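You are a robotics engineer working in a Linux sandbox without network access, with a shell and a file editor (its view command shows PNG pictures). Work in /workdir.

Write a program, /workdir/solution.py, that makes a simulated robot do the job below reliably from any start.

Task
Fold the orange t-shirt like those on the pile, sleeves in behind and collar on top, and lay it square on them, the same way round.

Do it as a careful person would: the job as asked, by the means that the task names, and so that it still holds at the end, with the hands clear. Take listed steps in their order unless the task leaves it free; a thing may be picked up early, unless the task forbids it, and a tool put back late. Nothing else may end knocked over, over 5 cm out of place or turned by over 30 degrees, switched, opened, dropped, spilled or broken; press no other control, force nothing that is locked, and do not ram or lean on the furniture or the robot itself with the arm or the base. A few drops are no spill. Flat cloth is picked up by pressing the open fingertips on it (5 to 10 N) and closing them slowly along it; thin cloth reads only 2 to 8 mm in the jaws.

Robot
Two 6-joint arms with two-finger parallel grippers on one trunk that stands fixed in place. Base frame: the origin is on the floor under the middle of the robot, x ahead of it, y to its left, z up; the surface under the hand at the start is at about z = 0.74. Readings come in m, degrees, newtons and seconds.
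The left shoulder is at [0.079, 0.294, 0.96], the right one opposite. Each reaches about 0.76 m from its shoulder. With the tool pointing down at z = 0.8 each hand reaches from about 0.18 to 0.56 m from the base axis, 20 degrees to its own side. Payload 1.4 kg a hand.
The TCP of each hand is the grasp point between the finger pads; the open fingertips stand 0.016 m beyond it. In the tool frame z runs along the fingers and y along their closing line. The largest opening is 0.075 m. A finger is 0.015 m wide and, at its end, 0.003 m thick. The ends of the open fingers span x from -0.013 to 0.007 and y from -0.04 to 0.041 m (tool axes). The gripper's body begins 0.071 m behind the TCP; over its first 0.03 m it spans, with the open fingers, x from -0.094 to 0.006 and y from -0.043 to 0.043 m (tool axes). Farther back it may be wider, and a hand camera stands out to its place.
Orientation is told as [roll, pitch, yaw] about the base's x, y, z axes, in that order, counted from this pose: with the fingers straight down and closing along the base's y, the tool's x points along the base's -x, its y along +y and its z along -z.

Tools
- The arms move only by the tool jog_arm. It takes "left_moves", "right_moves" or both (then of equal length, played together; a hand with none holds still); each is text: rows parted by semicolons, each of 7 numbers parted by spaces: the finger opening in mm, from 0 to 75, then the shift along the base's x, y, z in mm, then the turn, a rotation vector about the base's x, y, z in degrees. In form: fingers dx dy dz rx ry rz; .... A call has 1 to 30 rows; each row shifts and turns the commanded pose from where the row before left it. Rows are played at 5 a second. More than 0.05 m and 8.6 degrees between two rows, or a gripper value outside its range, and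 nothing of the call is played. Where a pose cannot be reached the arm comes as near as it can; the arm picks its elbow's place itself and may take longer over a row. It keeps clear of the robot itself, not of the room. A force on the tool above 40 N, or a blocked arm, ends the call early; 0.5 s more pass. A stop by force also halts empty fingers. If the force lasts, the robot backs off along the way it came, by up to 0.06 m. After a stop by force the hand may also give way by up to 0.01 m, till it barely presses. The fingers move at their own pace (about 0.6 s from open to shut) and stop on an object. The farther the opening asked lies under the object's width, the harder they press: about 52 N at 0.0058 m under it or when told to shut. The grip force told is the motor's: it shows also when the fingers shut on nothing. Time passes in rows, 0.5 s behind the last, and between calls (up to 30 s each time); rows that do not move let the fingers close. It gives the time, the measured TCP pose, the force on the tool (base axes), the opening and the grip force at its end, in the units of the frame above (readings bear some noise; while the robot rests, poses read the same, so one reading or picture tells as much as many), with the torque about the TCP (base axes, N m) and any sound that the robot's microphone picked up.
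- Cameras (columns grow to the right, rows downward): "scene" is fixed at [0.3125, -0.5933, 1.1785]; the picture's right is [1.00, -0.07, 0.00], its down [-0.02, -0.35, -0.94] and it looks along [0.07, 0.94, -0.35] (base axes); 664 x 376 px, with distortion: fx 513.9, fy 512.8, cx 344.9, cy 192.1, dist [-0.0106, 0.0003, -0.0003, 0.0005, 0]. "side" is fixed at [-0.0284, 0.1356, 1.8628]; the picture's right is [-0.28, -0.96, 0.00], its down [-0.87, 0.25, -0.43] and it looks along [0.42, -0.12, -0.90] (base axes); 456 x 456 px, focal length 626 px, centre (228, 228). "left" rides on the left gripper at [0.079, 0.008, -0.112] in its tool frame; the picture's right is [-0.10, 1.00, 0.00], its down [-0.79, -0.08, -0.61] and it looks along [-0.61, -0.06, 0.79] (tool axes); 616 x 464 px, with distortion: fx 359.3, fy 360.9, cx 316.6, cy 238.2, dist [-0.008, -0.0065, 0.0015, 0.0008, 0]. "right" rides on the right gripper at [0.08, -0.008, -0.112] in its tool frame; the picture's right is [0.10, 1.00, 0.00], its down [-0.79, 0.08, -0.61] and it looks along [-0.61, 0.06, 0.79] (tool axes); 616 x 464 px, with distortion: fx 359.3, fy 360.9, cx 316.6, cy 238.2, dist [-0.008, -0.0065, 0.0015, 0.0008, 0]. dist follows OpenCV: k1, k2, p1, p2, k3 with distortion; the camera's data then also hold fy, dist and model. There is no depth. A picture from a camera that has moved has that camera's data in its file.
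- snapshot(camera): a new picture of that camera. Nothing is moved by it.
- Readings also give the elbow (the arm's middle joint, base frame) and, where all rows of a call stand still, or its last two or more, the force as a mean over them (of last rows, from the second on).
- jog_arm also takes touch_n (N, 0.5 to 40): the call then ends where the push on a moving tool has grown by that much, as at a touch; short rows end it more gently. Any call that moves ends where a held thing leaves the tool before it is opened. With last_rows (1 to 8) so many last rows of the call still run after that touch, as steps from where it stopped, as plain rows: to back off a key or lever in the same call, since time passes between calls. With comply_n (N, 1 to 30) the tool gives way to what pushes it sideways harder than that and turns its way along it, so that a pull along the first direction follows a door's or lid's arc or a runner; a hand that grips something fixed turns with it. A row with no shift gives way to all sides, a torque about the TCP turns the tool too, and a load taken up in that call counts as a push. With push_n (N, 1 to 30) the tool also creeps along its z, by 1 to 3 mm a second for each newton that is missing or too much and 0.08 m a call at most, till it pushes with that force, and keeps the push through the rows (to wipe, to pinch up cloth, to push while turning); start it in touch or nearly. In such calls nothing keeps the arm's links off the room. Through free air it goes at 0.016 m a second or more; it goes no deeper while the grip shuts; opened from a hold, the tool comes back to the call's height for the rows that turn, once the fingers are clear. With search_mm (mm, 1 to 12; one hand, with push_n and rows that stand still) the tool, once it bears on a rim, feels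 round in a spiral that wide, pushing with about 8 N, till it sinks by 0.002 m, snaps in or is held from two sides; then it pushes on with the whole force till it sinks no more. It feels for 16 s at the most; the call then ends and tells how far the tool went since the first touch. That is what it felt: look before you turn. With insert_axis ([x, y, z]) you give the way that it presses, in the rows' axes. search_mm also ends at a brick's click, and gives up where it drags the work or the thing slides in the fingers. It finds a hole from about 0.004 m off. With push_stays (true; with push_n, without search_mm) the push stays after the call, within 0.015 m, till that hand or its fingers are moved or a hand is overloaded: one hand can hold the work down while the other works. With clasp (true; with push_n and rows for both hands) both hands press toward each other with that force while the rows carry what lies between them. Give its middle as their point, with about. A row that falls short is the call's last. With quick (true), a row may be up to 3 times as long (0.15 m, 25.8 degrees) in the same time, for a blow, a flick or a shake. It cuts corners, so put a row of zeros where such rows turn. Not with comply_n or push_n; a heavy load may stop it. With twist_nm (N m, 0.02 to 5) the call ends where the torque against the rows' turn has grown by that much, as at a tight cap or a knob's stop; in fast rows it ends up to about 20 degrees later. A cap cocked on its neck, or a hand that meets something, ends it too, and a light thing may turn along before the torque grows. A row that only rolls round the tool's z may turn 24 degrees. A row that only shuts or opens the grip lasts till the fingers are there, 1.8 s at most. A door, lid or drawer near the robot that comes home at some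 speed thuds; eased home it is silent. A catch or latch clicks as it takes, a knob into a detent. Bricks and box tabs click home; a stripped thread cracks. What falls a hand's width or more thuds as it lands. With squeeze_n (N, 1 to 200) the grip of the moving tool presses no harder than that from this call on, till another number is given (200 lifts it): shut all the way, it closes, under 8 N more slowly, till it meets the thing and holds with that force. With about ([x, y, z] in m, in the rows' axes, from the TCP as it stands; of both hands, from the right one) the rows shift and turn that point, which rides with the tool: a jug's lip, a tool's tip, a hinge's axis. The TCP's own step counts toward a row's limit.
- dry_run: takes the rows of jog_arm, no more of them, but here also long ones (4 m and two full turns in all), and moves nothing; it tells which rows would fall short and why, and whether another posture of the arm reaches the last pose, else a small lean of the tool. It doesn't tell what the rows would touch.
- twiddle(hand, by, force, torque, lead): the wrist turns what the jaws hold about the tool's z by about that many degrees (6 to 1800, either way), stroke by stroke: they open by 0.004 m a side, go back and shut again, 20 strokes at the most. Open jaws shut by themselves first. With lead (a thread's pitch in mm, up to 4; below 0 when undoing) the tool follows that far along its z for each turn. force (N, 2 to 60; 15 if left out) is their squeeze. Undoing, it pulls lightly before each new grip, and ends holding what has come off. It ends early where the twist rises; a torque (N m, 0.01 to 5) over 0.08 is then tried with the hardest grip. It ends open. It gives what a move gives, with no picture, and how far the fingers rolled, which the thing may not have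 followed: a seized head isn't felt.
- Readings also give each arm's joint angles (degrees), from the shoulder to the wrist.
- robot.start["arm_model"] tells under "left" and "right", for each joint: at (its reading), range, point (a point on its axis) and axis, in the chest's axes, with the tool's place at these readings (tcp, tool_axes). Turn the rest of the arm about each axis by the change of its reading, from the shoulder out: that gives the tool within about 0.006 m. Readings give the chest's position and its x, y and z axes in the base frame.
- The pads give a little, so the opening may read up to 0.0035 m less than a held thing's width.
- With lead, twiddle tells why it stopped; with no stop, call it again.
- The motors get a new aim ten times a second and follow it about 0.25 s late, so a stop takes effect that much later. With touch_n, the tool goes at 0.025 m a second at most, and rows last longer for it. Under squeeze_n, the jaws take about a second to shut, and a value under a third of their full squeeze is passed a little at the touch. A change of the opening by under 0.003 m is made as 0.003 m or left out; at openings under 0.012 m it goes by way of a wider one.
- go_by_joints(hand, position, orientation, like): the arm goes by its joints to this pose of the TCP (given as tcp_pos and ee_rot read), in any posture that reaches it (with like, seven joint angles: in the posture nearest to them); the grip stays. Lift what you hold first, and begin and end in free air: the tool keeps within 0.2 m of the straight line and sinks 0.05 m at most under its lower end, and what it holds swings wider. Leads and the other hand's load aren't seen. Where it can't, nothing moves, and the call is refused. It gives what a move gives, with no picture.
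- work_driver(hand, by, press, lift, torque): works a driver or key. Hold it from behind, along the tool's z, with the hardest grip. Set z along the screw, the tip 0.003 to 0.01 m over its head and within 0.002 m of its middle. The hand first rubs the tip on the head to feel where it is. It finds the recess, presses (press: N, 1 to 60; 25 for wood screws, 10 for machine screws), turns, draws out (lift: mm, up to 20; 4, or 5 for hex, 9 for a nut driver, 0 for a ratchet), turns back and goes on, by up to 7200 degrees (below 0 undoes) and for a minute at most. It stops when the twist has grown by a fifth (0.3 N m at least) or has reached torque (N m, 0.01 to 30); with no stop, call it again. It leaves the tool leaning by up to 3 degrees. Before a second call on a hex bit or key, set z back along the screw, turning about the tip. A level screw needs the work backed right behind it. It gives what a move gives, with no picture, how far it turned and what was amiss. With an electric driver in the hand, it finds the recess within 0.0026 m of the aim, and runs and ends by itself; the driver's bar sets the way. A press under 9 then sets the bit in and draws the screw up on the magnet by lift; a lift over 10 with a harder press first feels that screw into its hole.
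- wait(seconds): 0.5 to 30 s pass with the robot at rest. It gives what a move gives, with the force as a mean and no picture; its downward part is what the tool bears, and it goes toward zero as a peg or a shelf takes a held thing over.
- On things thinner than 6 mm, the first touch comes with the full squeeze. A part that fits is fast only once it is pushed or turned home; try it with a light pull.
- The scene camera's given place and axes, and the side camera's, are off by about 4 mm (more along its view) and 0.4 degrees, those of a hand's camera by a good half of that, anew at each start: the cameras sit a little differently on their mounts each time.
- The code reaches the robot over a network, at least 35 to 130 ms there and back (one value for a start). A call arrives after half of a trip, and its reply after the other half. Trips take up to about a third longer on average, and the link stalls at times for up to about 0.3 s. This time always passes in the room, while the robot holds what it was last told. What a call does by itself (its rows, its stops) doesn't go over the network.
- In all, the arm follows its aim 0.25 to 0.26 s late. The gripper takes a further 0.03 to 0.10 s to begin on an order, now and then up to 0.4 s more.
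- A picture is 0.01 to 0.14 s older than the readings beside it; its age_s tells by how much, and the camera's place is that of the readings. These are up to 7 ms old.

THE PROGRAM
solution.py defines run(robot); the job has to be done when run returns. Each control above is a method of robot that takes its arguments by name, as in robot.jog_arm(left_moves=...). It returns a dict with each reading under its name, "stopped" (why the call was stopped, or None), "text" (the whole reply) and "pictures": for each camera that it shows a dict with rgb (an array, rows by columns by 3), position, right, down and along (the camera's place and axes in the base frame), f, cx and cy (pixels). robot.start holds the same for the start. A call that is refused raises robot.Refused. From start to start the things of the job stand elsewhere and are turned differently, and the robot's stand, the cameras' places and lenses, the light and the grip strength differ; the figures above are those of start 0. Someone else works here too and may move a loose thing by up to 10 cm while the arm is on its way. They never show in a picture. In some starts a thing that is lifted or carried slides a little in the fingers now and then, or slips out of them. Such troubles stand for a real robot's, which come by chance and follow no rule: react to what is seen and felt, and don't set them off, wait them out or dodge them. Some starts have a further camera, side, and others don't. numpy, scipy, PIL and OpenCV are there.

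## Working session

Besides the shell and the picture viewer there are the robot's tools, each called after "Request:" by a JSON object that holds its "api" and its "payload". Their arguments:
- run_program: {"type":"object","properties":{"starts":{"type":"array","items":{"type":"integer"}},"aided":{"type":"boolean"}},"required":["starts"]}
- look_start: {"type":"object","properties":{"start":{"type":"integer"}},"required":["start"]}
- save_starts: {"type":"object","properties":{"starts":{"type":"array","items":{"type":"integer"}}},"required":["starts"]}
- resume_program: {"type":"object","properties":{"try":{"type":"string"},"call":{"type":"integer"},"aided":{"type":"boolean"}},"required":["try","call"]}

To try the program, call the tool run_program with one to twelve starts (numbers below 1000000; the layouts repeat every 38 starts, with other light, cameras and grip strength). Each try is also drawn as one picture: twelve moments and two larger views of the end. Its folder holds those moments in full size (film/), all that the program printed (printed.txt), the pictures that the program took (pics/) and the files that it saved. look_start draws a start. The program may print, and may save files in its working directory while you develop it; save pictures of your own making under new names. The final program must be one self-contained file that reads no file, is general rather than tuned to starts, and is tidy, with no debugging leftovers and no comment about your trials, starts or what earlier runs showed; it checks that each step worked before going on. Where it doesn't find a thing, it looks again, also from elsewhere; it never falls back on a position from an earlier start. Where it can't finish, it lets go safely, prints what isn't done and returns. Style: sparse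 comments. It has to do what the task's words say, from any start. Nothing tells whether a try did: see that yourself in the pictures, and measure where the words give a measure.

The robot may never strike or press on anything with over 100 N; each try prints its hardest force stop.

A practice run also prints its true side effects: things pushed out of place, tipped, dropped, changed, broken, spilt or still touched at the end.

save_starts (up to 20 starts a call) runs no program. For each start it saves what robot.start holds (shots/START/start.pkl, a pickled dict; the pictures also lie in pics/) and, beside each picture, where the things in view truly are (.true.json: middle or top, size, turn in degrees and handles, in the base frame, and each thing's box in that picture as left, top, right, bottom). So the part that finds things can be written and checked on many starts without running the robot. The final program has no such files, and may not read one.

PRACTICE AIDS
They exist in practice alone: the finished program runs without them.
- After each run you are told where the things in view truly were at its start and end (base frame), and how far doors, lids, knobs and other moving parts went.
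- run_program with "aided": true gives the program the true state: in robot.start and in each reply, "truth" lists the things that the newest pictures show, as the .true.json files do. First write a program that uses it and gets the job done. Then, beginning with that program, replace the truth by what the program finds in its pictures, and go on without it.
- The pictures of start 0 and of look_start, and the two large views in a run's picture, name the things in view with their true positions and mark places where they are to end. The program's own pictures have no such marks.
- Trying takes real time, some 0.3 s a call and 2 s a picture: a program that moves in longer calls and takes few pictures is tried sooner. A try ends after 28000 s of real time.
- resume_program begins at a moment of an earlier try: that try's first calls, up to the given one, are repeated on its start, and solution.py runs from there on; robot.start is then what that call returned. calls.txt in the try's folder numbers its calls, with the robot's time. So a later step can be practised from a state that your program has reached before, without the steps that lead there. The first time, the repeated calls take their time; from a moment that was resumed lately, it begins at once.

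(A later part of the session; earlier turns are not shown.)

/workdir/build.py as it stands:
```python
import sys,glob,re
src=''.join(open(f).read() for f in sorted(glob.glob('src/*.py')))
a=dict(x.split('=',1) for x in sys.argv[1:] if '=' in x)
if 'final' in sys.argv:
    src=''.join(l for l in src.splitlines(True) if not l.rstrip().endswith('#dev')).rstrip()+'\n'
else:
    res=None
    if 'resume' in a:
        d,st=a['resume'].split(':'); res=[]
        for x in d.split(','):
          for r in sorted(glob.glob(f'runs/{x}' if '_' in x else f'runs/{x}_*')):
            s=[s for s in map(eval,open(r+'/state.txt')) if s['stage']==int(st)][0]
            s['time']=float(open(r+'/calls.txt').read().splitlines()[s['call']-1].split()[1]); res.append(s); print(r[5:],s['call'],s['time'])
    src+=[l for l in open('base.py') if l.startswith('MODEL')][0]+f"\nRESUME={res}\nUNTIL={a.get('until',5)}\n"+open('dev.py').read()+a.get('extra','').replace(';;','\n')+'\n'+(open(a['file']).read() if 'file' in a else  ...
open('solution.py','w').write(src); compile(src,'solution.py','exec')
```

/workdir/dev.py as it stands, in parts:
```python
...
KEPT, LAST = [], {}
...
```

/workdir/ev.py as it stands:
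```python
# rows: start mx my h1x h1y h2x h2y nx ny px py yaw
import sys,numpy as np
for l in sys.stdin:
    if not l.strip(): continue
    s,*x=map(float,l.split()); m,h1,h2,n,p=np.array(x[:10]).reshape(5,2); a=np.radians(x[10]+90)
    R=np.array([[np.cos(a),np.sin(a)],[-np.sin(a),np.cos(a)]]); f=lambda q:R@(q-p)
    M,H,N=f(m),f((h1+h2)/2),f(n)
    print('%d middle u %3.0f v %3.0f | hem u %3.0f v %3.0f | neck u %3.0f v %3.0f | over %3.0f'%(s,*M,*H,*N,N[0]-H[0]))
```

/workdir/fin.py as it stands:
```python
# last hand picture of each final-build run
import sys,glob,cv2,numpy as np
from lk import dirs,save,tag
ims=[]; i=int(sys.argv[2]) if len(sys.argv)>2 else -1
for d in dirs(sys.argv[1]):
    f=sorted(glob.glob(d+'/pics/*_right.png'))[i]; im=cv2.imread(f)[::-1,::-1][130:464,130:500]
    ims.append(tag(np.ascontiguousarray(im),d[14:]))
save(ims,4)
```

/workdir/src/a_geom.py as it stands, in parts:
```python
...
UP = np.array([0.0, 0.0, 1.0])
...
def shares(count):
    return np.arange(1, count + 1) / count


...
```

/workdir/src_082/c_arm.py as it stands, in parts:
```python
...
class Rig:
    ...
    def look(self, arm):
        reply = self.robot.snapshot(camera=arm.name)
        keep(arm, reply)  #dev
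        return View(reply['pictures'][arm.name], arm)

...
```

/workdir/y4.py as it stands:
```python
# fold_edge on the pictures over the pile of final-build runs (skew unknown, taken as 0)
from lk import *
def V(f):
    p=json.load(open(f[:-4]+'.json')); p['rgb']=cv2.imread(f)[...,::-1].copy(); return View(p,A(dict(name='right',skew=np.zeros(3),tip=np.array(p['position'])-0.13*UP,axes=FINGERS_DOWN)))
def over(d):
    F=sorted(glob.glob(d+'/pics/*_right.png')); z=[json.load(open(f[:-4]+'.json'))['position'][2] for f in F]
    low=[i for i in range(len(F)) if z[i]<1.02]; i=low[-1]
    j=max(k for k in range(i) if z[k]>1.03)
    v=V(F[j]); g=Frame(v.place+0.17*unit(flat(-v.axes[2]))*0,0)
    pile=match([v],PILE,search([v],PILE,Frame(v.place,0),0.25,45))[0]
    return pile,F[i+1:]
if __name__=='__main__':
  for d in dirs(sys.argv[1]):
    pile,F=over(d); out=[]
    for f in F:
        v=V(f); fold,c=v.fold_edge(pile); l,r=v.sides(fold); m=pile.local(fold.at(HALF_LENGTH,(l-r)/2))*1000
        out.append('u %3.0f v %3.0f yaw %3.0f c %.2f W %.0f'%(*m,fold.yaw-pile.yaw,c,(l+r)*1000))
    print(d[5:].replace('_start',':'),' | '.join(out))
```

View /workdir/runs/083_start20909/film.png

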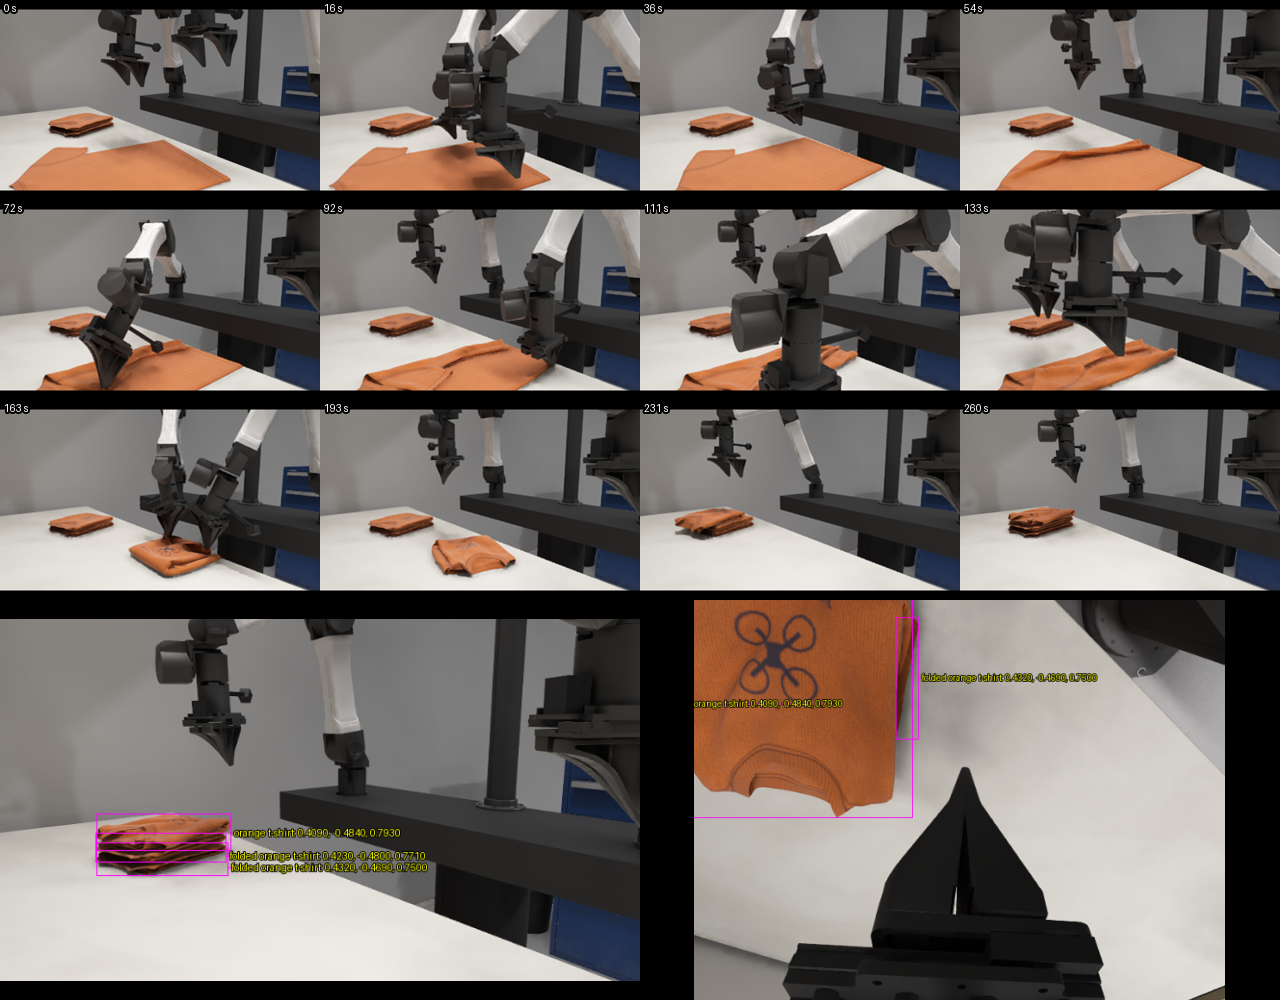

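Request:
{"api": "run_program", "payload": {"starts": [22801,22802,22804,22805,22807,22808,22810,22812,22814,22815,22817,22818]}}

```text
start 22801: the program ran to its end; ended at 258 s after 157 calls; force stops 0; side effects: none; picture: runs/084_start22801/film.png
truly, at the start (base frame, m): orange t-shirt middle [0.514, 0.113, 0.742], its own corners (two of the hem, then the upper outer ends) [[0.315, -0.091, 0.742], [0.257, 0.237, 0.742], [0.584, 0.381, 0.743], [0.671, -0.116, 0.743]], the middle of its top edge [0.714, 0.148, 0.742], 100% lying open; folded orange t-shirt middle [0.421, -0.3, 0.771], turned -105.0 degrees; folded orange t-shirt middle [0.431, -0.3, 0.75], turned -108.0 degrees
truly, at the end (base frame, m): orange t-shirt middle [0.411, -0.299, 0.794], its own corners (two of the hem, then the upper outer ends) [[0.503, -0.321, 0.791], [0.493, -0.336, 0.792], [0.444, -0.267, 0.79], [0.426, -0.335, 0.794]], the middle of its top edge [0.519, -0.314, 0.787], 27% lying open; folded orange t-shirt middle [0.422, -0.301, 0.771], turned -105.0 degrees; folded orange t-shirt middle [0.431, -0.3, 0.75], turned -108.0 degrees

start 22802: the program ran to its end; ended at 242 s after 148 calls; force stops 0; side effects: none; picture: runs/084_start22802/film.png
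truly, at the start (base frame, m): orange t-shirt middle [0.523, -0.023, 0.742], its own corners (two of the hem, then the upper outer ends) [[0.297, -0.196, 0.742], [0.287, 0.137, 0.742], [0.63, 0.233, 0.743], [0.645, -0.272, 0.743]], the middle of its top edge [0.726, -0.017, 0.742], 100% lying open; folded orange t-shirt middle [0.468, -0.493, 0.771], turned -95.0 degrees; folded orange t-shirt middle [0.478, -0.494, 0.75], turned -98.0 degrees
truly, at the end (base frame, m): orange t-shirt middle [0.467, -0.492, 0.793], its own corners (two of the hem, then the upper outer ends) [[0.573, -0.478, 0.791], [0.561, -0.525, 0.79], [0.495, -0.483, 0.786], [0.494, -0.531, 0.795]], the middle of its top edge [0.573, -0.498, 0.789], 27% lying open; folded orange t-shirt middle [0.473, -0.493, 0.771], turned -95.0 degrees; folded orange t-shirt middle [0.482, -0.494, 0.75], turned -98.0 degrees

start 22804: the program ran to its end; ended at 252 s after 159 calls; force stops 0; side effects: none; picture: runs/084_start22804/film.png
truly, at the start (base frame, m): orange t-shirt middle [0.538, -0.002, 0.742], its own corners (two of the hem, then the upper outer ends) [[0.315, -0.179, 0.742], [0.299, 0.154, 0.742], [0.641, 0.256, 0.743], [0.665, -0.248, 0.743]], the middle of its top edge [0.741, 0.008, 0.742], 100% lying open; folded orange t-shirt middle [0.452, -0.438, 0.771], turned -91.0 degrees; folded orange t-shirt middle [0.462, -0.436, 0.75], turned -93.0 degrees
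truly, at the end (base frame, m): orange t-shirt middle [0.447, -0.443, 0.793], its own corners (two of the hem, then the upper outer ends) [[0.544, -0.445, 0.79], [0.539, -0.475, 0.79], [0.474, -0.432, 0.794], [0.477, -0.47, 0.798]], the middle of its top edge [0.551, -0.444, 0.794], 27% lying open; folded orange t-shirt middle [0.455, -0.438, 0.771], turned -91.0 degrees; folded orange t-shirt middle [0.466, -0.436, 0.75], turned -93.0 degrees

start 22805: the program ran to its end; ended at 246 s after 146 calls; force stops 0; side effects: none; picture: runs/084_start22805/film.png
truly, at the start (base frame, m): orange t-shirt middle [0.481, -0.034, 0.742], its own corners (two of the hem, then the upper outer ends) [[0.234, -0.175, 0.742], [0.268, 0.156, 0.742], [0.621, 0.206, 0.743], [0.569, -0.296, 0.743]], the middle of its top edge [0.683, -0.054, 0.742], 100% lying open; folded orange t-shirt middle [0.47, -0.453, 0.771], turned -89.0 degrees; folded orange t-shirt middle [0.48, -0.449, 0.75], turned -92.0 degrees
truly, at the end (base frame, m): orange t-shirt middle [0.466, -0.457, 0.793], its own corners (two of the hem, then the upper outer ends) [[0.561, -0.434, 0.791], [0.56, -0.46, 0.79], [0.466, -0.422, 0.791], [0.49, -0.489, 0.8]], the middle of its top edge [0.575, -0.461, 0.789], 27% lying open; folded orange t-shirt middle [0.471, -0.453, 0.771], turned -89.0 degrees; folded orange t-shirt middle [0.481, -0.45, 0.75], turned -92.0 degrees

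start 22807: the program ran to its end; ended at 258 s after 149 calls; force stops 0; side effects: none; picture: runs/084_start22807/film.png
truly, at the start (base frame, m): orange t-shirt middle [0.523, -0.089, 0.742], its own corners (two of the hem, then the upper outer ends) [[0.347, -0.314, 0.742], [0.254, 0.006, 0.742], [0.563, 0.185, 0.743], [0.703, -0.3, 0.743]], the middle of its top edge [0.718, -0.033, 0.742], 100% lying open; folded orange t-shirt middle [0.501, -0.569, 0.771], turned -75.0 degrees; folded orange t-shirt middle [0.511, -0.557, 0.75], turned -77.0 degrees
truly, at the end (base frame, m): orange t-shirt middle [0.484, -0.56, 0.794], its own corners (two of the hem, then the upper outer ends) [[0.585, -0.527, 0.791], [0.584, -0.551, 0.79], [0.501, -0.517, 0.791], [0.523, -0.576, 0.807]], the middle of its top edge [0.571, -0.54, 0.79], 27% lying open; folded orange t-shirt middle [0.502, -0.57, 0.771], turned -75.0 degrees; folded orange t-shirt middle [0.511, -0.557, 0.75], turned -77.0 degrees

start 22808: the program ran to its end; ended at 262 s after 156 calls; force stops 0; side effects: none; picture: runs/084_start22808/film.png
truly, at the start (base frame, m): orange t-shirt middle [0.487, 0.027, 0.742], its own corners (two of the hem, then the upper outer ends) [[0.33, -0.211, 0.742], [0.211, 0.1, 0.742], [0.503, 0.303, 0.743], [0.684, -0.167, 0.743]], the middle of its top edge [0.676, 0.1, 0.742], 100% lying open; folded orange t-shirt middle [0.48, -0.455, 0.771], turned -118.0 degrees; folded orange t-shirt middle [0.489, -0.451, 0.75], turned -121.0 degrees
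truly, at the end (base frame, m): orange t-shirt middle [0.476, -0.451, 0.794], its own corners (two of the hem, then the upper outer ends) [[0.582, -0.49, 0.792], [0.558, -0.517, 0.79], [0.515, -0.407, 0.791], [0.49, -0.502, 0.795]], the middle of its top edge [0.571, -0.484, 0.793], 27% lying open; folded orange t-shirt middle [0.481, -0.455, 0.771], turned -118.0 degrees; folded orange t-shirt middle [0.489, -0.452, 0.75], turned -121.0 degrees

start 22810: the program ran to its end; ended at 259 s after 160 calls; force stops 0; side effects: none; picture: runs/084_start22810/film.png
truly, at the start (base frame, m): orange t-shirt middle [0.503, -0.06, 0.742], its own corners (two of the hem, then the upper outer ends) [[0.246, -0.184, 0.742], [0.304, 0.144, 0.742], [0.66, 0.169, 0.743], [0.572, -0.329, 0.743]], the middle of its top edge [0.703, -0.095, 0.742], 100% lying open; folded orange t-shirt middle [0.492, -0.498, 0.771], turned -66.0 degrees; folded orange t-shirt middle [0.499, -0.492, 0.75], turned -68.0 degrees
truly, at the end (base frame, m): orange t-shirt middle [0.491, -0.5, 0.794], its own corners (two of the hem, then the upper outer ends) [[0.568, -0.445, 0.79], [0.58, -0.476, 0.79], [0.486, -0.493, 0.787], [0.54, -0.51, 0.795]], the middle of its top edge [0.591, -0.454, 0.787], 27% lying open; folded orange t-shirt middle [0.493, -0.498, 0.771], turned -66.0 degrees; folded orange t-shirt middle [0.501, -0.491, 0.75], turned -68.0 degrees

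start 22812: the program ran to its end; ended at 260 s after 151 calls; force stops 0; side effects: none; picture: runs/084_start22812/film.png
truly, at the start (base frame, m): orange t-shirt middle [0.483, -0.022, 0.742], its own corners (two of the hem, then the upper outer ends) [[0.258, -0.197, 0.742], [0.245, 0.135, 0.742], [0.588, 0.235, 0.743], [0.606, -0.269, 0.741]], the middle of its top edge [0.686, -0.014, 0.742], 100% lying open; folded orange t-shirt middle [0.491, -0.496, 0.771], turned -88.0 degrees; folded orange t-shirt middle [0.501, -0.49, 0.75], turned -90.0 degrees
truly, at the end (base frame, m): orange t-shirt middle [0.485, -0.493, 0.793], its own corners (two of the hem, then the upper outer ends) [[0.581, -0.483, 0.79], [0.58, -0.494, 0.794], [0.502, -0.463, 0.79], [0.508, -0.536, 0.796]], the middle of its top edge [0.593, -0.483, 0.796], 26% lying open; folded orange t-shirt middle [0.491, -0.496, 0.771], turned -88.0 degrees; folded orange t-shirt middle [0.502, -0.491, 0.75], turned -90.0 degrees

start 22814: the program ran to its end; ended at 247 s after 149 calls; force stops 0; side effects: none; picture: runs/084_start22814/film.png
truly, at the start (base frame, m): orange t-shirt middle [0.456, -0.115, 0.742], its own corners (two of the hem, then the upper outer ends) [[0.226, -0.283, 0.742], [0.223, 0.05, 0.742], [0.569, 0.138, 0.743], [0.573, -0.366, 0.743]], the middle of its top edge [0.659, -0.114, 0.742], 100% lying open; folded orange t-shirt middle [0.435, -0.554, 0.771], turned -66.0 degrees; folded orange t-shirt middle [0.442, -0.547, 0.75], turned -69.0 degrees
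truly, at the end (base frame, m): orange t-shirt middle [0.429, -0.559, 0.793], its own corners (two of the hem, then the upper outer ends) [[0.523, -0.5, 0.791], [0.537, -0.54, 0.792], [0.436, -0.518, 0.79], [0.469, -0.571, 0.795]], the middle of its top edge [0.518, -0.525, 0.787], 28% lying open; folded orange t-shirt middle [0.437, -0.554, 0.771], turned -66.0 degrees; folded orange t-shirt middle [0.444, -0.547, 0.75], turned -69.0 degrees

start 22815: the program ran to its end; ended at 243 s after 144 calls; force stops 0; side effects: none; picture: runs/084_start22815/film.png
truly, at the start (base frame, m): orange t-shirt middle [0.436, 0.065, 0.742], its own corners (two of the hem, then the upper outer ends) [[0.224, -0.126, 0.742], [0.188, 0.206, 0.742], [0.523, 0.328, 0.743], [0.577, -0.174, 0.743]], the middle of its top edge [0.638, 0.086, 0.742], 100% lying open; folded orange t-shirt middle [0.377, -0.415, 0.771], turned -111.0 degrees; folded orange t-shirt middle [0.387, -0.412, 0.75], turned -114.0 degrees
truly, at the end (base frame, m): orange t-shirt middle [0.371, -0.415, 0.793], its own corners (two of the hem, then the upper outer ends) [[0.48, -0.433, 0.792], [0.452, -0.466, 0.79], [0.405, -0.391, 0.791], [0.377, -0.455, 0.795]], the middle of its top edge [0.474, -0.443, 0.792], 27% lying open; folded orange t-shirt middle [0.379, -0.416, 0.771], turned -111.0 degrees; folded orange t-shirt middle [0.388, -0.412, 0.75], turned -113.0 degrees

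start 22817: the program ran to its end; ended at 261 s after 167 calls; force stops 0; side effects: none; picture: runs/084_start22817/film.png
truly, at the start (base frame, m): orange t-shirt middle [0.425, 0.001, 0.742], its own corners (two of the hem, then the upper outer ends) [[0.191, -0.162, 0.742], [0.197, 0.171, 0.742], [0.544, 0.251, 0.743], [0.536, -0.253, 0.743]], the middle of its top edge [0.628, -0.003, 0.742], 100% lying open
truly, at the end (base frame, m): orange t-shirt middle [0.486, -0.475, 0.793], its own corners (two of the hem, then the upper outer ends) [[0.564, -0.422, 0.791], [0.578, -0.449, 0.791], [0.476, -0.443, 0.79], [0.529, -0.488, 0.795]], the middle of its top edge [0.578, -0.416, 0.787], 28% lying open; folded orange t-shirt middle [0.494, -0.476, 0.771], turned -63.0 degrees; folded orange t-shirt middle [0.501, -0.47, 0.75], turned -66.0 degrees

start 22818: the program ran to its end; ended at 252 s after 151 calls; force stops 0; side effects: none; picture: runs/084_start22818/film.png
truly, at the start (base frame, m): orange t-shirt middle [0.534, -0.068, 0.742], its own corners (two of the hem, then the upper outer ends) [[0.303, -0.236, 0.742], [0.302, 0.097, 0.742], [0.648, 0.185, 0.743], [0.65, -0.32, 0.743]], the middle of its top edge [0.737, -0.067, 0.742], 100% lying open; folded orange t-shirt middle [0.45, -0.458, 0.771], turned -93.0 degrees; folded orange t-shirt middle [0.46, -0.458, 0.75], turned -95.0 degrees
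truly, at the end (base frame, m): orange t-shirt middle [0.446, -0.451, 0.795], its own corners (two of the hem, then the upper outer ends) [[0.537, -0.444, 0.796], [0.54, -0.473, 0.794], [0.464, -0.4, 0.792], [0.487, -0.485, 0.81]], the middle of its top edge [0.556, -0.447, 0.787], 26% lying open; folded orange t-shirt middle [0.451, -0.459, 0.771], turned -93.0 degrees; folded orange t-shirt middle [0.462, -0.458, 0.75], turned -95.0 degrees
```

```bash
cd /workdir && for d in runs/084_*; do echo -n "$d: "; cat $d/printed.txt | tr '\n' ' '; echo; done; python3 fin.py 084; python3 ev.py <<'E'
22801 411 -299 503 -321 493 -336 519 -314 422 -301 -105
22802 467 -492 573 -478 561 -525 573 -498 473 -493 -95
22804 447 -443 544 -445 539 -475 551 -444 455 -438 -91
22805 466 -457 561 -434 560 -460 575 -461 471 -453 -89
22807 484 -560 585 -527 584 -551 571 -540 502 -570 -75
22808 476 -451 582 -490 558 -517 571 -484 481 -455 -118
22810 491 -500 568 -445 580 -476 591 -454 493 -498 -66
22812 485 -493 581 -483 580 -494 593 -483 491 -496 -88
22814 429 -559 523 -500 537 -540 518 -525 437 -554 -66
22815 371 -415 480 -433 452 -466 474 -443 379 -416 -111
22817 486 -475 564 -422 578 -449 578 -416 494 -476 -63
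22818 446 -451 537 -444 540 -473 556 -447 451 -459 -93
E
python3 y4.py 084
```

```text
runs/084_start22801: 
runs/084_start22802: 
runs/084_start22804: 
runs/084_start22805: 
runs/084_start22807: 
runs/084_start22808: 
runs/084_start22810: 
runs/084_start22812: 
runs/084_start22814: 
runs/084_start22815: 
runs/084_start22817: 
runs/084_start22818: 
22801 middle u -11 v  -1 | hem u  81 v  -7 | neck u  97 v  13 | over  17
22802 middle u  -6 v   0 | hem u  94 v  -0 | neck u 100 v   4 | over   6
22804 middle u  -8 v  -5 | hem u  87 v -20 | neck u  96 v  -4 | over   9
22805 middle u  -5 v  -4 | hem u  90 v   4 | neck u 104 v -10 | over  14
22807 middle u -15 v  14 | hem u  88 v   9 | neck u  74 v  11 | over -13
22808 middle u  -6 v   1 | hem u 101 v  -1 | neck u  93 v  17 | over  -8
22810 middle u  -3 v  -1 | hem u  89 v   1 | neck u 107 v   0 | over  18
22812 middle u  -6 v   3 | hem u  90 v   4 | neck u 102 v   9 | over  13
22814 middle u  -9 v  -1 | hem u  99 v  -7 | neck u  86 v  -6 | over -13
22815 middle u  -8 v  -2 | hem u  93 v  -0 | neck u  98 v   9 | over   5
22817 middle u  -7 v   5 | hem u  87 v   1 | neck u 102 v  15 | over  15
22818 middle u  -5 v   8 | hem u  87 v   5 | neck u 104 v  17 | over  17
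084:22801 u  11 v  20 yaw   6 c 0.28 W 186 | u -20 v   2 yaw   1 c 0.13 W 180
084:22802 u  40 v  -9 yaw  -2 c 0.37 W 195 | u   0 v  -4 yaw   0 c 0.27 W 192
084:22804 u  37 v   0 yaw  -8 c 0.35 W 198 | u -12 v   3 yaw   1 c 0.13 W 193
084:22805 u  44 v -11 yaw -10 c 0.35 W 192 | u   3 v   1 yaw   0 c 0.30 W 188
084:22807 u  29 v -26 yaw -20 c 0.36 W 189 | u -18 v  13 yaw   2 c 0.16 W 188
084:22808 u  32 v  -2 yaw -14 c 0.28 W 184 | u  -8 v  -1 yaw   0 c 0.17 W 176
084:22810 u  35 v  -9 yaw  -6 c 0.35 W 187 | u  -3 v   3 yaw  -0 c 0.24 W 185
084:22812 u  36 v -11 yaw -10 c 0.34 W 187 | u  -8 v   4 yaw   1 c 0.19 W 185
084:22814 u  31 v -11 yaw  -5 c 0.38 W 201 | u -14 v  -0 yaw  -1 c 0.12 W 193
084:22815 u  28 v   8 yaw   4 c 0.35 W 176 | u  -6 v  -6 yaw   2 c 0.22 W 192
084:22817 u  32 v -14 yaw -12 c 0.33 W 190 | u  -9 v   4 yaw   2 c 0.21 W 190
084:22818 u  28 v  -6 yaw -10 c 0.34 W 190 | u  -9 v  11 yaw   3 c 0.27 W 184
```

View /workdir/tmp/s.png

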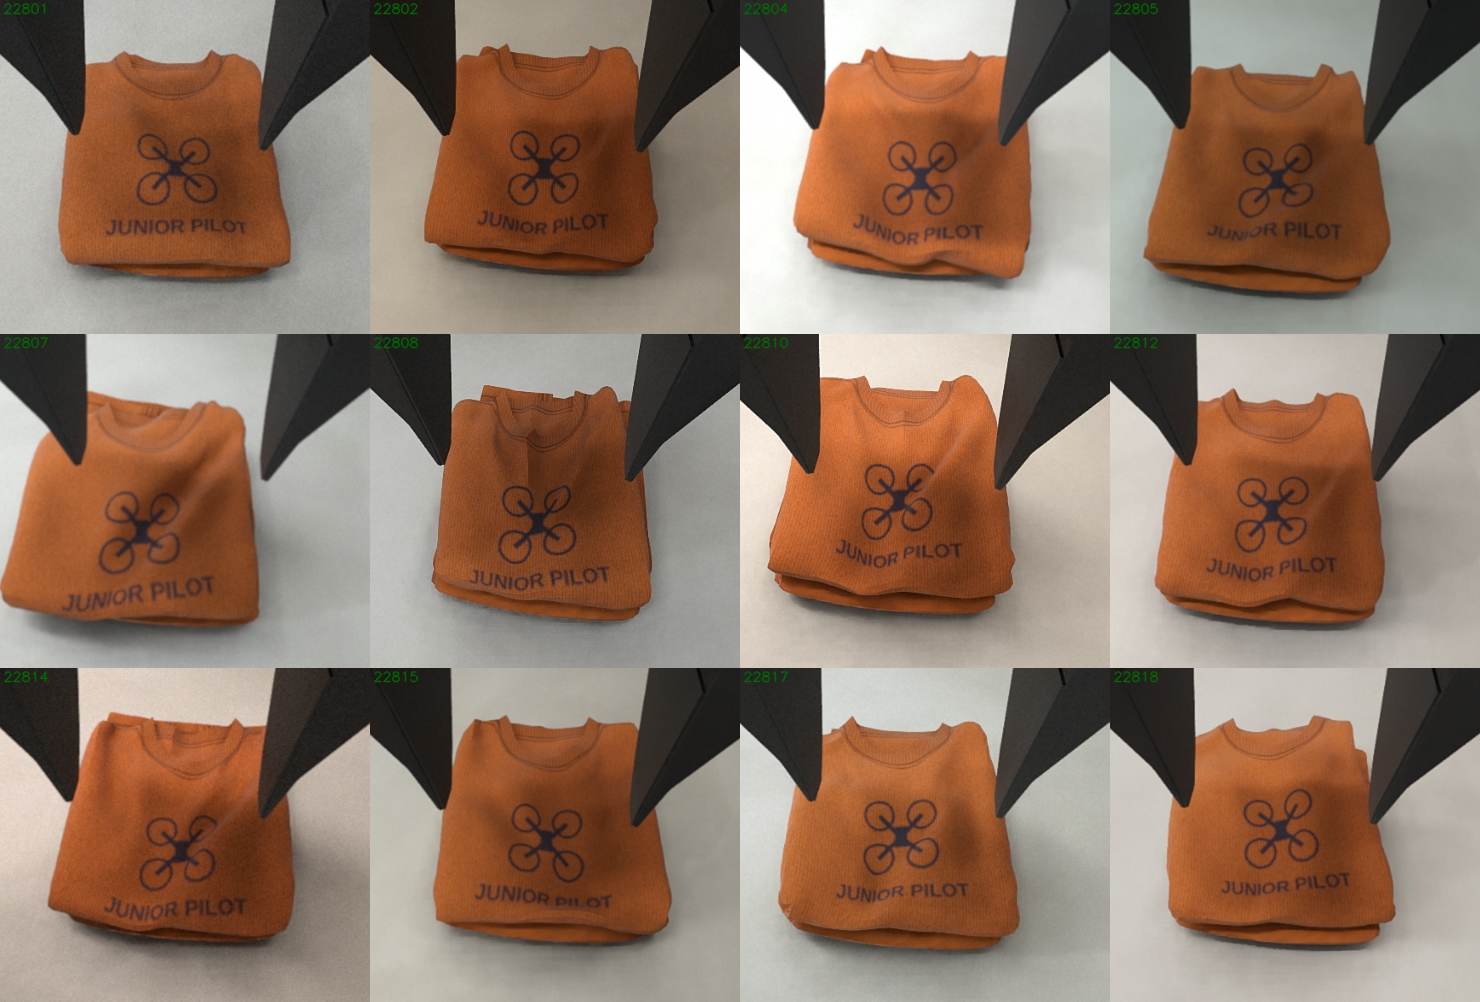

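```bash
cd /workdir && cat z3.py; python3 z3.py 082; cat x_half.py; cat dev.py; cat z5.py
```

```text
from lk import *
import re
np.set_printoptions(precision=0,suppress=True,linewidth=220)
num=lambda s:np.array(re.findall(r'-?\d+\.?\d*',s),float)
R=[]
for d in dirs(sys.argv[1]):
    L=[l[2:] for l in open(d+'/log.txt') if l.startswith('#')]; K=kept(d)
    S={int(l.split()[1]):eval(l[l.index('{'):]) for l in L if l.startswith('STAGE')}
    def over(t):
        c=np.array(t['own_corners']); h=c[:2].mean(0); n=np.array(t['neck']); u=unit(flat((n+h)/2-t['centre'])); return (n-h)@u*1000
    T=[(k['n'],t) for k in K for t in k['truth'] or [] if 'own_corners' in t]
    calls={int(l.split()[1]):int(l.split()[3]) for l in L if l.startswith('STAGE')}
    if 5 not in calls: continue
    turned=[t for n,t in T if calls[3]<n<calls[4]]
    towed=[t for n,t in T if n>calls[4]][0]
    H=num([l for l in L if l.startswith('held')][-1]); F=Frame(np.r_[H[:2],0],H[2]); loc=lambda s,k:F.local(np.array(S[s][k]))*1000
    hem2,hem3=loc(2,'own_corners')[:2].mean(0),loc(3,'own_corners')[:2].mean(0); n2,n3=loc(2,'neck'),loc(3,'neck')
    pk=[num(l) for l in L if l.startswith('packet')][-1]; st=[num(l) for l in L if l.startswith('strip')][-1]
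    r=np.r_[over(S[3]),over(turned[1]),over(towed),over(T[-1][1]),hem2[0],hem3[0],n2[0],n3[0],H[3]*1000,H[5]*1000,st[3]*1000,pk[3]*1000]
    R.append(r); print(d[5:].replace('_start',':').ljust(10),r[:4],'hem',r[4:6],'neck',r[6:8],'held',r[8:10],'L',r[10:])
R=np.array(R); print(R.mean(0),R.std(0)); print(np.round(np.corrcoef(R.T)[[0,3]]*100))
082:4568   [22. 19. 14.  9.] hem [16. 13.] neck [428.  -9.] held [406. 426.] L [208. 213.]
082:4587   [24. 21. 14. 14.] hem [11.  9.] neck [422. -14.] held [385. 422.] L [216. 218.]
082:4597   [22. 22. 19. 22.] hem [8. 5.] neck [418. -17.] held [399. 430.] L [220. 212.]
082:7626   [13. 10.  7.  7.] hem [19.  3.] neck [431. -10.] held [416. 425.] L [200. 214.]
082:13311  [20. 16. 14. 12.] hem [5. 7.] neck [426. -13.] held [416. 433.] L [215. 213.]
082:17101  [10. 11.  9. 10.] hem [ 1. 19.] neck [413.   9.] held [413. 415.] L [214. 210.]
082:17109  [14.  9.  2. -0.] hem [15.  7.] neck [428.  -7.] held [399. 421.] L [211. 218.]
082:19006  [15. 13.  4.  1.] hem [16. 20.] neck [429.   5.] held [420. 422.] L [208. 209.]
082:19013  [1. 1. 3. 2.] hem [ 1. -2.] neck [412.  -3.] held [415. 423.] L [211. 212.]
082:19015  [ -7.  -8. -15. -15.] hem [ 12. -27.] neck [424. -20.] held [403. 422.] L [204. 218.]
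082:19019  [21. 21. 14. 12.] hem [15. 15.] neck [425.  -6.] held [411. 414.] L [213. 219.]
082:19032  [-5. -8. -5. -9.] hem [ 10. -23.] neck [425. -19.] held [398. 430.] L [201. 219.]
[ 13.  11.   7.   5.  11.   4. 423.  -9. 407. 424. 210. 215.] [10. 10.  9. 10.  6. 14.  6.  9. 10.  5.  6.  3.]
[[100.  98.  91.  87.  26.  80.  21.  17.  -6.  -1.  62. -20.]
 [ 87.  92.  98. 100. -11.  72. -20.  17.  -2.   3.  74. -33.]]
_carry, _bring = carry, Job.bring_over
def mark(rig, name, arms=None):
    for arm in arms or rig.arms[:1]: rig.look(arm)
    t = LAST['shirt']; note('PHASE', name, dict(hem=t['own_corners'][:2], neck=t['neck'], centre=t['centre'], r=rig.right.tip.round(4).tolist(), l=rig.left.tip.round(4).tolist()))
def carry(rig, paths):
    if len(paths) < 2: return _carry(rig, paths)
    mark(rig, 'pinched')
    rig.play({a: p[:20] for a, p in paths.items()}); mark(rig, 'late')
    ok = _carry(rig, {a: p[20:] for a, p in paths.items()}); mark(rig, 'carried', rig.arms)
    play = rig.play
    def split(paths, step=0.045):
        rig.play = play
        play({a: p[:3] for a, p in paths.items()}, step); mark(rig, 'opened')
        play({a: p[3:] for a, p in paths.items()}, step); mark(rig, 'released')
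    rig.play = split
    return ok
def bring_over(self, strip, cloth):
    t = LAST['shirt']; note('PHASE', 'flat', dict(hem=t['own_corners'][:2], neck=t['neck'], centre=t['centre'], r=[0, 0, 0], l=[0, 0, 0]))
    _bring(self, strip, cloth)
Job.bring_over = bring_over


import pickle, traceback
KEPT, LAST = [], {}
def fmt(x):
    if isinstance(x, Frame): return f'<{x.origin[0]:.3f} {x.origin[1]:.3f} {x.yaw:.1f}>'
    if isinstance(x, (list, tuple, np.ndarray)): return '[' + ' '.join(fmt(v) for v in x) + ']'
    if isinstance(x, (float, np.floating)): return f'{x:.3f}'
    return str(x)
def note(*a):
    with open('log.txt', 'a') as f: print('#', *map(fmt, a), file=f)
def trace(rig, paths, r):
    with open('log.txt', 'a') as f:
        import sys
        who = [sys._getframe(i).f_code.co_name for i in (2, 3)]
        for arm in paths:
            print(LAST['n'], r['time_s'], *who, arm.name[0], fmt(arm.aim.tip), 'err', ((arm.tip - arm.aim.tip) * 1000).round().astype(int), np.round(r[arm.name + '_ee_rot']).astype(int), 'F', np.round(r[arm.name + '_contact_force']).astype(int), 'w', arm.reading.opening, file=f)
        bad = [k + str(v) for k, v in r.items() if 'out of reach' in k]
        if bad or r['stopped']: print('# STOP', bad, r['stopped'], file=f)
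def keep(arm, r):
    KEPT.append(dict(n=LAST['n'], name=arm.name, tip=arm.tip, rtip=arm.reading.tip, axes=arm.reading.axes, skew=arm.skew, truth=r.get('truth')))
    for t in r.get('truth') or []:
        if 'own_corners' in t: LAST['shirt'] = t
    p = [t for t in r.get('truth') or [] if 'size' in t and 'own_corners' not in t]
    if p: LAST['pile'] = max(p, key=lambda t: t['centre'][2])
def peek(rig, arm): rig.look(arm)
def error(f, what):
    t = LAST.get('pile' if what == 'pile' else 'shirt')
    if not t: return ''
    if what == 'pile': T = Frame(np.array(t['centre']), t['yaw'] + 90)
    else:
        c = np.array(t['own_corners']); o = (c[0] + c[1]) / 2
        T = Frame(o, heading_of(t['neck'] - o)) if what == 'shirt' else Frame(np.array(t['centre']), heading_of(np.array(t['neck']) - t['centre']))
    return 'err ' + str(np.r_[T.local(f.origin) * 1000, wrapped(f.yaw - T.yaw)].round(1))
def stacked():
    s, p = LAST.get('shirt'), LAST.get('pile')
    if not s or not p: return ''
    f = Frame(np.array(p['centre']), p['yaw'] + 90); C = f.local(np.array(s['corners'])) * 1000
    C = np.array([C[(C @ k).argmax()] for k in ([-1, -1], [-1, 1], [1, 1], [1, -1])])
    return 'TRUE c ' + fmt((f.local(np.array(s['centre'])) * 1000).astype(int)) + ' NR NL FL FR ' + fmt(C.astype(int)) + ' pile ' + fmt(f)
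def staged(job, steps):
    if RESUME:
        for k, v in RESUME['job'].items():
            setattr(job, k, Frame(np.array(v[1]), v[2]) if isinstance(v, list) and v[0] == 'F' else Shape(np.array(v[1]), v[2]) if isinstance(v, list) else v)
        for arm, s in zip(job.rig.arms, RESUME['skew']): arm.skew, arm.doubt = np.array(s), 1.0
    def wrap(i, f):
        def g():
            f()
            st = {k: ['F', v.origin.round(4).tolist(), float(v.yaw)] if isinstance(v, Frame) else ['S', v.outline.round(4).tolist(), v.heights] if isinstance(v, Shape) else None if v is None else float(v) for k, v in vars(job).items() if k != 'rig'}
            with open('state.txt', 'a') as o: print(dict(stage=i + 1, call=LAST['n'], job=st, skew=[a.skew.round(2).tolist() for a in job.rig.arms]), file=o)
            note('STAGE', i + 1, 'call', LAST['n'], {k: v for k, v in LAST.get('shirt', {}).items() if k != 'name'})
        return g
    return [(wrap(i, f), n) for i, (f, n) in enumerate(steps)][RESUME['stage'] if RESUME else 0:UNTIL]
def inspect(job):
    if UNTIL < 5 or not job.pile: return
    rig, p = job.rig, job.pile
    rig.overlook(p.at(-0.07, 0), p.yaw, 0.21)
    for s in (-1, 1):
        rig.travel({rig.right: rig.right.pose(p.at(-0.04, s * 0.11, 0.17), upright(np.clip(p.yaw - s * 65, rig.right.bearing(p.origin) - 75, rig.right.bearing(p.origin) + 75)), 0.075)}, 0.14); rig.look(rig.right)
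    note('END', LAST.get('shirt'), LAST.get('pile'))
class Counted:
    def __init__(s, r):
        s.r, s.Refused, s.start = r, r.Refused, dict(r.start)
        s.start.setdefault('arm_model', MODEL); s.start.setdefault('pictures', {})
        if RESUME: s.start['pictures'] = dict(scene=0)
        LAST['n'] = RESUME['call'] if RESUME else 0
    def __getattr__(s, k):
        def call(**kw):
            LAST['n'] += 1; return getattr(s.r, k)(**kw)
        return call
main = run
def run(robot):
    global RESUME
    if RESUME: RESUME = min(RESUME, key=lambda s: abs(s['time'] - robot.start['time_s']))
    try: main(Counted(robot))
    except Exception as e:
        note(traceback.format_exc()); print('ERR', repr(e)[:200])
    pickle.dump(KEPT, open('kept.pkl', 'wb'))
from lk import *
import re
np.set_printoptions(precision=0,suppress=True,linewidth=220)
num=lambda s:np.array(re.findall(r'-?\d+\.?\d*',s),float)
R=[]
for d in dirs(sys.argv[1]):
    L=[l[2:] for l in open(d+'/log.txt') if l.startswith('#')]
    P={l.split()[1]:eval(l[l.index('{'):]) for l in L if l.startswith('PHASE')}
    H=num([l for l in L if l.startswith('held')][-1]); F=Frame(np.r_[H[:2],0],H[2]); U=lambda p:F.local(np.array(p))[...,0].mean()*1000
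    ph='flat pinched late carried opened released'.split()
    hem=[U(P[p]['hem']) for p in ph]; neck=[U(P[p]['neck']) for p in ph]; hand=[U([P[p]['r'],P[p]['l']]) for p in ph]
    sep=np.linalg.norm(np.subtract(P['carried']['r'],P['carried']['l']))*1000
    r=np.r_[hem,neck,hand[1:5],sep,P['carried']['neck'][2]*1000-740,(P['carried']['r'][2]+P['carried']['l'][2])*500-740,hem[-1]-neck[-1]]; R.append(r)
    print(d[14:].ljust(6),'hem',r[:6],'neck',r[6:12],'hand',r[12:16],'sep nz hz',r[16:19],'over %.0f'%r[19])
R=np.array(R); print(R.mean(0)); print(R.std(0).round(0))
```

```bash
cd /workdir && ls runs | cut -d_ -f1 | uniq -c | tail -8; python3 z5.py 081; grep -h "^# hem" runs/082_*/log.txt | tr '\n' ' '; ls -d runs/082_*; python3 z3.py 080
```

```text
      1 077
      1 078
      1 079
     12 080
     12 081
     12 082
     12 083
     12 084
4568   hem [13. 38. 23.  2.  2.  0.] neck [425. 444. 131.  38.  37. -20.] hand [420. 107.  23.  12.] sep nz hz [126.  37.  33.] over 20
4571   hem [ 6. 24. 20. 12. 12. 12.] neck [418. 433. 127.  31.  25. -14.] hand [410. 106.  24.  10.] sep nz hz [125.  38.  34.] over 26
4581   hem [18. 35. 24.  8.  8.  6.] neck [426. 440. 133.  40.  44. -15.] hand [418. 109.  24.  14.] sep nz hz [119.  43.  35.] over 21
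4587   hem [13. 31. 19.  5.  5.  4.] neck [422. 435. 130.  39.  37. -12.] hand [412. 107.  24.  14.] sep nz hz [117.  26.  33.] over 16
4597   hem [17. 31. 14.  1.  0. -0.] neck [425. 441. 130.  37.  35. -24.] hand [416. 107.  25.  10.] sep nz hz [130.  33.  36.] over 24
7626   hem [ 9. 29. 22.  8.  8.  7.] neck [424. 439. 132.  24.  27. -15.] hand [417. 107.  23.  12.] sep nz hz [131.  43.  33.] over 22
13311  hem [ 8. 24.  3. -4. -5. -5.] neck [421. 434. 132.  40.  38. -15.] hand [409. 105.  23.  14.] sep nz hz [126.  26.  35.] over 10
17100  hem [13. 33. 28. 20. 20. 20.] neck [429. 439. 132.  31. -11. -12.] hand [415. 107.  22.  14.] sep nz hz [127.  37.  34.] over 32
17101  hem [12. 31. 23. 22. 21. 20.] neck [420. 435. 131.  29.   3. -15.] hand [412. 107.  24.   9.] sep nz hz [117.  50.  35.] over 35
17109  hem [16. 35. 23. 15. 15. 14.] neck [428. 441. 138.  32.  -9. -11.] hand [414. 107.  26.  12.] sep nz hz [139.  46.  36.] over 26
17113  hem [ 4. 22.  7. -1. -1. -2.] neck [415. 432. 133.  56.  55. -34.] hand [410. 107.  27.  12.] sep nz hz [110.  38.  36.] over 32
17124  hem [21. 42. 18. 16. 15. 14.] neck [431. 447. 133.  47.  45.  -9.] hand [425. 110.  26.  15.] sep nz hz [124.  31.  35.] over 23
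[ 13.  31.  19.   9.   8.   7. 424. 438. 132.  37.  27. -16. 415. 107.  24.  12. 124.  37.  35.  24.]
[ 5.  6.  7.  8.  8.  8.  5.  4.  2.  8. 21.  6.  5.  1.  1.  2.  7.  7.  1.  7.]
# hem 0.002 # hem 0.006 # hem -0.006 # hem 0.006 # hem -0.008 # hem -0.017 # hem 0.003 # hem -0.018 # hem 0.003 # hem 0.001 # hem -0.003 # hem 0.001 runs/082_start13311
runs/082_start17101
runs/082_start17109
runs/082_start19006
runs/082_start19013
runs/082_start19015
runs/082_start19019
runs/082_start19032
runs/082_start4568
runs/082_start4587
runs/082_start4597
runs/082_start7626
080:17100  [31. 29. 18. 15.] hem [14. 20.] neck [427. -11.] held [417. 417.] L [216. 222.]
080:17101  [56. 54. 31. 54.] hem [-11.  21.] neck [403. -34.] held [415. 415.] L [223. 231.]
080:17106  [19. 18.  9.  7.] hem [16.  5.] neck [429. -14.] held [411. 425.] L [217. 214.]
080:17107  [24. 25. 17. 15.] hem [13.  6.] neck [427. -19.] held [414. 431.] L [210. 219.]
080:17108  [26. 25. 17. 23.] hem [20.  8.] neck [430. -18.] held [408. 432.] L [221. 211.]
080:17109  [40. 39. 28. 35.] hem [13. 17.] neck [431. -24.] held [396. 424.] L [220. 233.]
080:17111  [23. 16. 17. 18.] hem [ 9. 10.] neck [424. -14.] held [413. 419.] L [209. 208.]
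080:17113  [16. 15. 10.  8.] hem [5. 7.] neck [421.  -9.] held [424. 420.] L [213. 210.]
080:17124  [15. 15. 12.  5.] hem [14.  5.] neck [428. -10.] held [411. 439.] L [203. 210.]
080:17127  [18. 14. 15. 13.] hem [9. 7.] neck [427. -11.] held [399. 432.] L [216. 216.]
080:17135  [26. 20. 16. 15.] hem [12. 17.] neck [427.  -8.] held [418. 426.] L [215. 219.]
080:17137  [20. 17. 17. 18.] hem [-3. -4.] neck [412. -24.] held [389. 414.] L [220. 215.]
[ 26.  24.  17.  19.   9.  10. 424. -16. 410. 424. 215. 217.] [11. 11.  6. 13.  8.  7.  8.  7. 10.  8.  6.  8.]
[[100.  98.  94.  95. -44.  77. -46. -78.   2. -43.  59.  85.]
 [ 95.  92.  96. 100. -56.  58. -57. -88. -16. -43.  66.  76.]]
```

```bash
cd /workdir && cat > x_path.py <<'E'
from scipy.interpolate import PchipInterpolator
_carry, _arc = carry, arc
def arc(start, end, rise, count):
    if count != 26 or not ZS: return _arc(start, end, rise, count)
    f = PchipInterpolator([0, 0.25, 0.5, 0.62, 0.75, 0.88, 1], np.r_[0, ZS, 28] / 1000)
    return [(s, start + (end - start) * s + UP * f(s)) for s in shares(count)]
HEMS = []
def mark(rig):
    rig.look(rig.right); t = LAST['shirt']; HEMS.append((np.mean(t['own_corners'][:2], 0)[0] * 1000, t['neck'][0] * 1000))
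def carry(rig, paths):
    if len(paths) < 2: return _carry(rig, paths)
    mark(rig)
    for a, b in ((0, 13), (13, 17), (17, 20), (20, 23)):
        rig.play({k: p[a:b] for k, p in paths.items()}); mark(rig)
    ok = _carry(rig, {a: p[23:] for a, p in paths.items()}); mark(rig)
    play = rig.play
    def split(paths, step=0.045):
        rig.play = play
        play({a: p[:2] for a, p in paths.items()}, step); mark(rig)
        play({a: p[2:] for a, p in paths.items()}, step); mark(rig)
        H = np.array(HEMS); print(ZS, 'hem', (H[:, 0] - H[0, 0]).round().astype(int), 'x %.0f' % H[-1, 0], 'neck', (H[-3:, 1] - H[0, 0]).round().astype(int), 'OVER %.0f' % (H[-1, 0] - H[-1, 1]))
    rig.play = split
    return ok
E
python3 build.py until=3 resume=082_start19015,082_start19032,082_start17101:2 file=x_path.py extra="ZS=None"
```

```text
082_start19015 82 122.0
082_start19032 78 122.1
082_start17101 79 120.5
```

Request:
{"api": "resume_program", "payload": {"try": "082_start19015", "call": 82, "aided": true}}

```text
start 19015: the program ran to its end; ended at 169 s after 46 calls; force stops 0; side effects: none; picture: runs/085_start19015/film.png
truly, at the start (base frame, m): orange t-shirt middle [0.436, 0.065, 0.742], its own corners (two of the hem, then the upper outer ends) [[0.224, -0.126, 0.742], [0.188, 0.206, 0.742], [0.523, 0.328, 0.743], [0.577, -0.174, 0.743]], the middle of its top edge [0.638, 0.086, 0.742], 100% lying open; folded orange t-shirt middle [0.377, -0.415, 0.771], turned -111.0 degrees; folded orange t-shirt middle [0.387, -0.412, 0.75], turned -114.0 degrees
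truly, at the end (base frame, m): orange t-shirt middle [0.324, 0.012, 0.754], its own corners (two of the hem, then the upper outer ends) [[0.224, -0.021, 0.749], [0.218, 0.005, 0.752], [0.317, 0.004, 0.745], [0.313, 0.061, 0.753]], the middle of its top edge [0.218, 0.022, 0.753], 27% lying open; folded orange t-shirt middle [0.377, -0.415, 0.771], turned -111.0 degrees; folded orange t-shirt middle [0.387, -0.412, 0.75], turned -114.0 degrees
None hem [  0  -3  -3  -3  -4 -12 -29 -30] x 221 neck [ 40  16 -32] OVER 3
```

```bash
cd /workdir && python3 build.py until=3 resume=082_start19015,082_start19032,082_start17101:2 file=x_path.py extra="ZS=[95,165,160,130,88]" >/dev/null
```

```text
(no output)
```

Request:
{"api": "resume_program", "payload": {"try": "082_start19015", "call": 82, "aided": true}}

```text
start 19015: the program ran to its end; ended at 167 s after 44 calls; force stops 0; side effects: none; picture: runs/086_start19015/film.png
truly, at the start (base frame, m): orange t-shirt middle [0.436, 0.065, 0.742], its own corners (two of the hem, then the upper outer ends) [[0.224, -0.126, 0.742], [0.188, 0.206, 0.742], [0.523, 0.328, 0.743], [0.577, -0.174, 0.743]], the middle of its top edge [0.638, 0.086, 0.742], 100% lying open; folded orange t-shirt middle [0.377, -0.415, 0.771], turned -111.0 degrees; folded orange t-shirt middle [0.387, -0.412, 0.75], turned -114.0 degrees
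truly, at the end (base frame, m): orange t-shirt middle [0.334, 0.007, 0.754], its own corners (two of the hem, then the upper outer ends) [[0.248, -0.009, 0.751], [0.245, 0.014, 0.751], [0.308, 0.046, 0.749], [0.329, 0.036, 0.757]], the middle of its top edge [0.221, 0.022, 0.743], 26% lying open; folded orange t-shirt middle [0.377, -0.415, 0.771], turned -111.0 degrees; folded orange t-shirt middle [0.387, -0.412, 0.75], turned -114.0 degrees
[95, 165, 160, 130, 88] hem [ 0 -1 -1 -1  0  0 -2 -3] x 246 neck [ 40  28 -28] OVER 26
```

Request:
{"api": "resume_program", "payload": {"try": "082_start19032", "call": 78, "aided": true}}

```text
start 19032: the program ran to its end; ended at 166 s after 45 calls; force stops 0; side effects: none; picture: runs/087_start19032/film.png
truly, at the start (base frame, m): orange t-shirt middle [0.448, -0.113, 0.742], its own corners (two of the hem, then the upper outer ends) [[0.197, -0.248, 0.742], [0.24, 0.082, 0.742], [0.594, 0.123, 0.743], [0.529, -0.378, 0.743]], the middle of its top edge [0.649, -0.139, 0.742], 100% lying open; folded orange t-shirt middle [0.429, -0.522, 0.771], turned -64.0 degrees; folded orange t-shirt middle [0.436, -0.517, 0.75], turned -66.0 degrees
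truly, at the end (base frame, m): orange t-shirt middle [0.324, 0.002, 0.754], its own corners (two of the hem, then the upper outer ends) [[0.245, 0.002, 0.751], [0.256, 0.012, 0.754], [0.305, 0.062, 0.751], [0.341, -0.019, 0.75]], the middle of its top edge [0.212, 0.008, 0.742], 28% lying open; folded orange t-shirt middle [0.429, -0.522, 0.771], turned -64.0 degrees; folded orange t-shirt middle [0.436, -0.517, 0.75], turned -66.0 degrees
[95, 165, 160, 130, 88] hem [ 0 -4 -4 -4 -4 -4 -5 -5] x 250 neck [ 30  20 -44] OVER 38
```

Request:
{"api": "resume_program", "payload": {"try": "082_start17101", "call": 79, "aided": true}}

```text
start 17101: the program ran to its end; ended at 184 s after 58 calls; force stops 0; side effects: none; picture: runs/088_start17101/film.png
truly, at the start (base frame, m): orange t-shirt middle [0.514, 0.113, 0.742], its own corners (two of the hem, then the upper outer ends) [[0.315, -0.091, 0.742], [0.257, 0.237, 0.742], [0.584, 0.382, 0.743], [0.671, -0.116, 0.743]], the middle of its top edge [0.714, 0.148, 0.742], 100% lying open; folded orange t-shirt middle [0.421, -0.3, 0.771], turned -105.0 degrees; folded orange t-shirt middle [0.431, -0.3, 0.75], turned -108.0 degrees
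truly, at the end (base frame, m): orange t-shirt middle [0.323, 0.053, 0.754], its own corners (two of the hem, then the upper outer ends) [[0.252, 0.039, 0.75], [0.265, 0.065, 0.751], [0.304, 0.064, 0.747], [0.318, 0.052, 0.768]], the middle of its top edge [0.208, 0.057, 0.723], 29% lying open; folded orange t-shirt middle [0.421, -0.3, 0.771], turned -105.0 degrees; folded orange t-shirt middle [0.431, -0.3, 0.75], turned -108.0 degrees
[95, 165, 160, 130, 88] hem [ 0 -3 -3 -2 -2 -3 -4 -4] x 258 neck [ 42  36 -54] OVER 50
```

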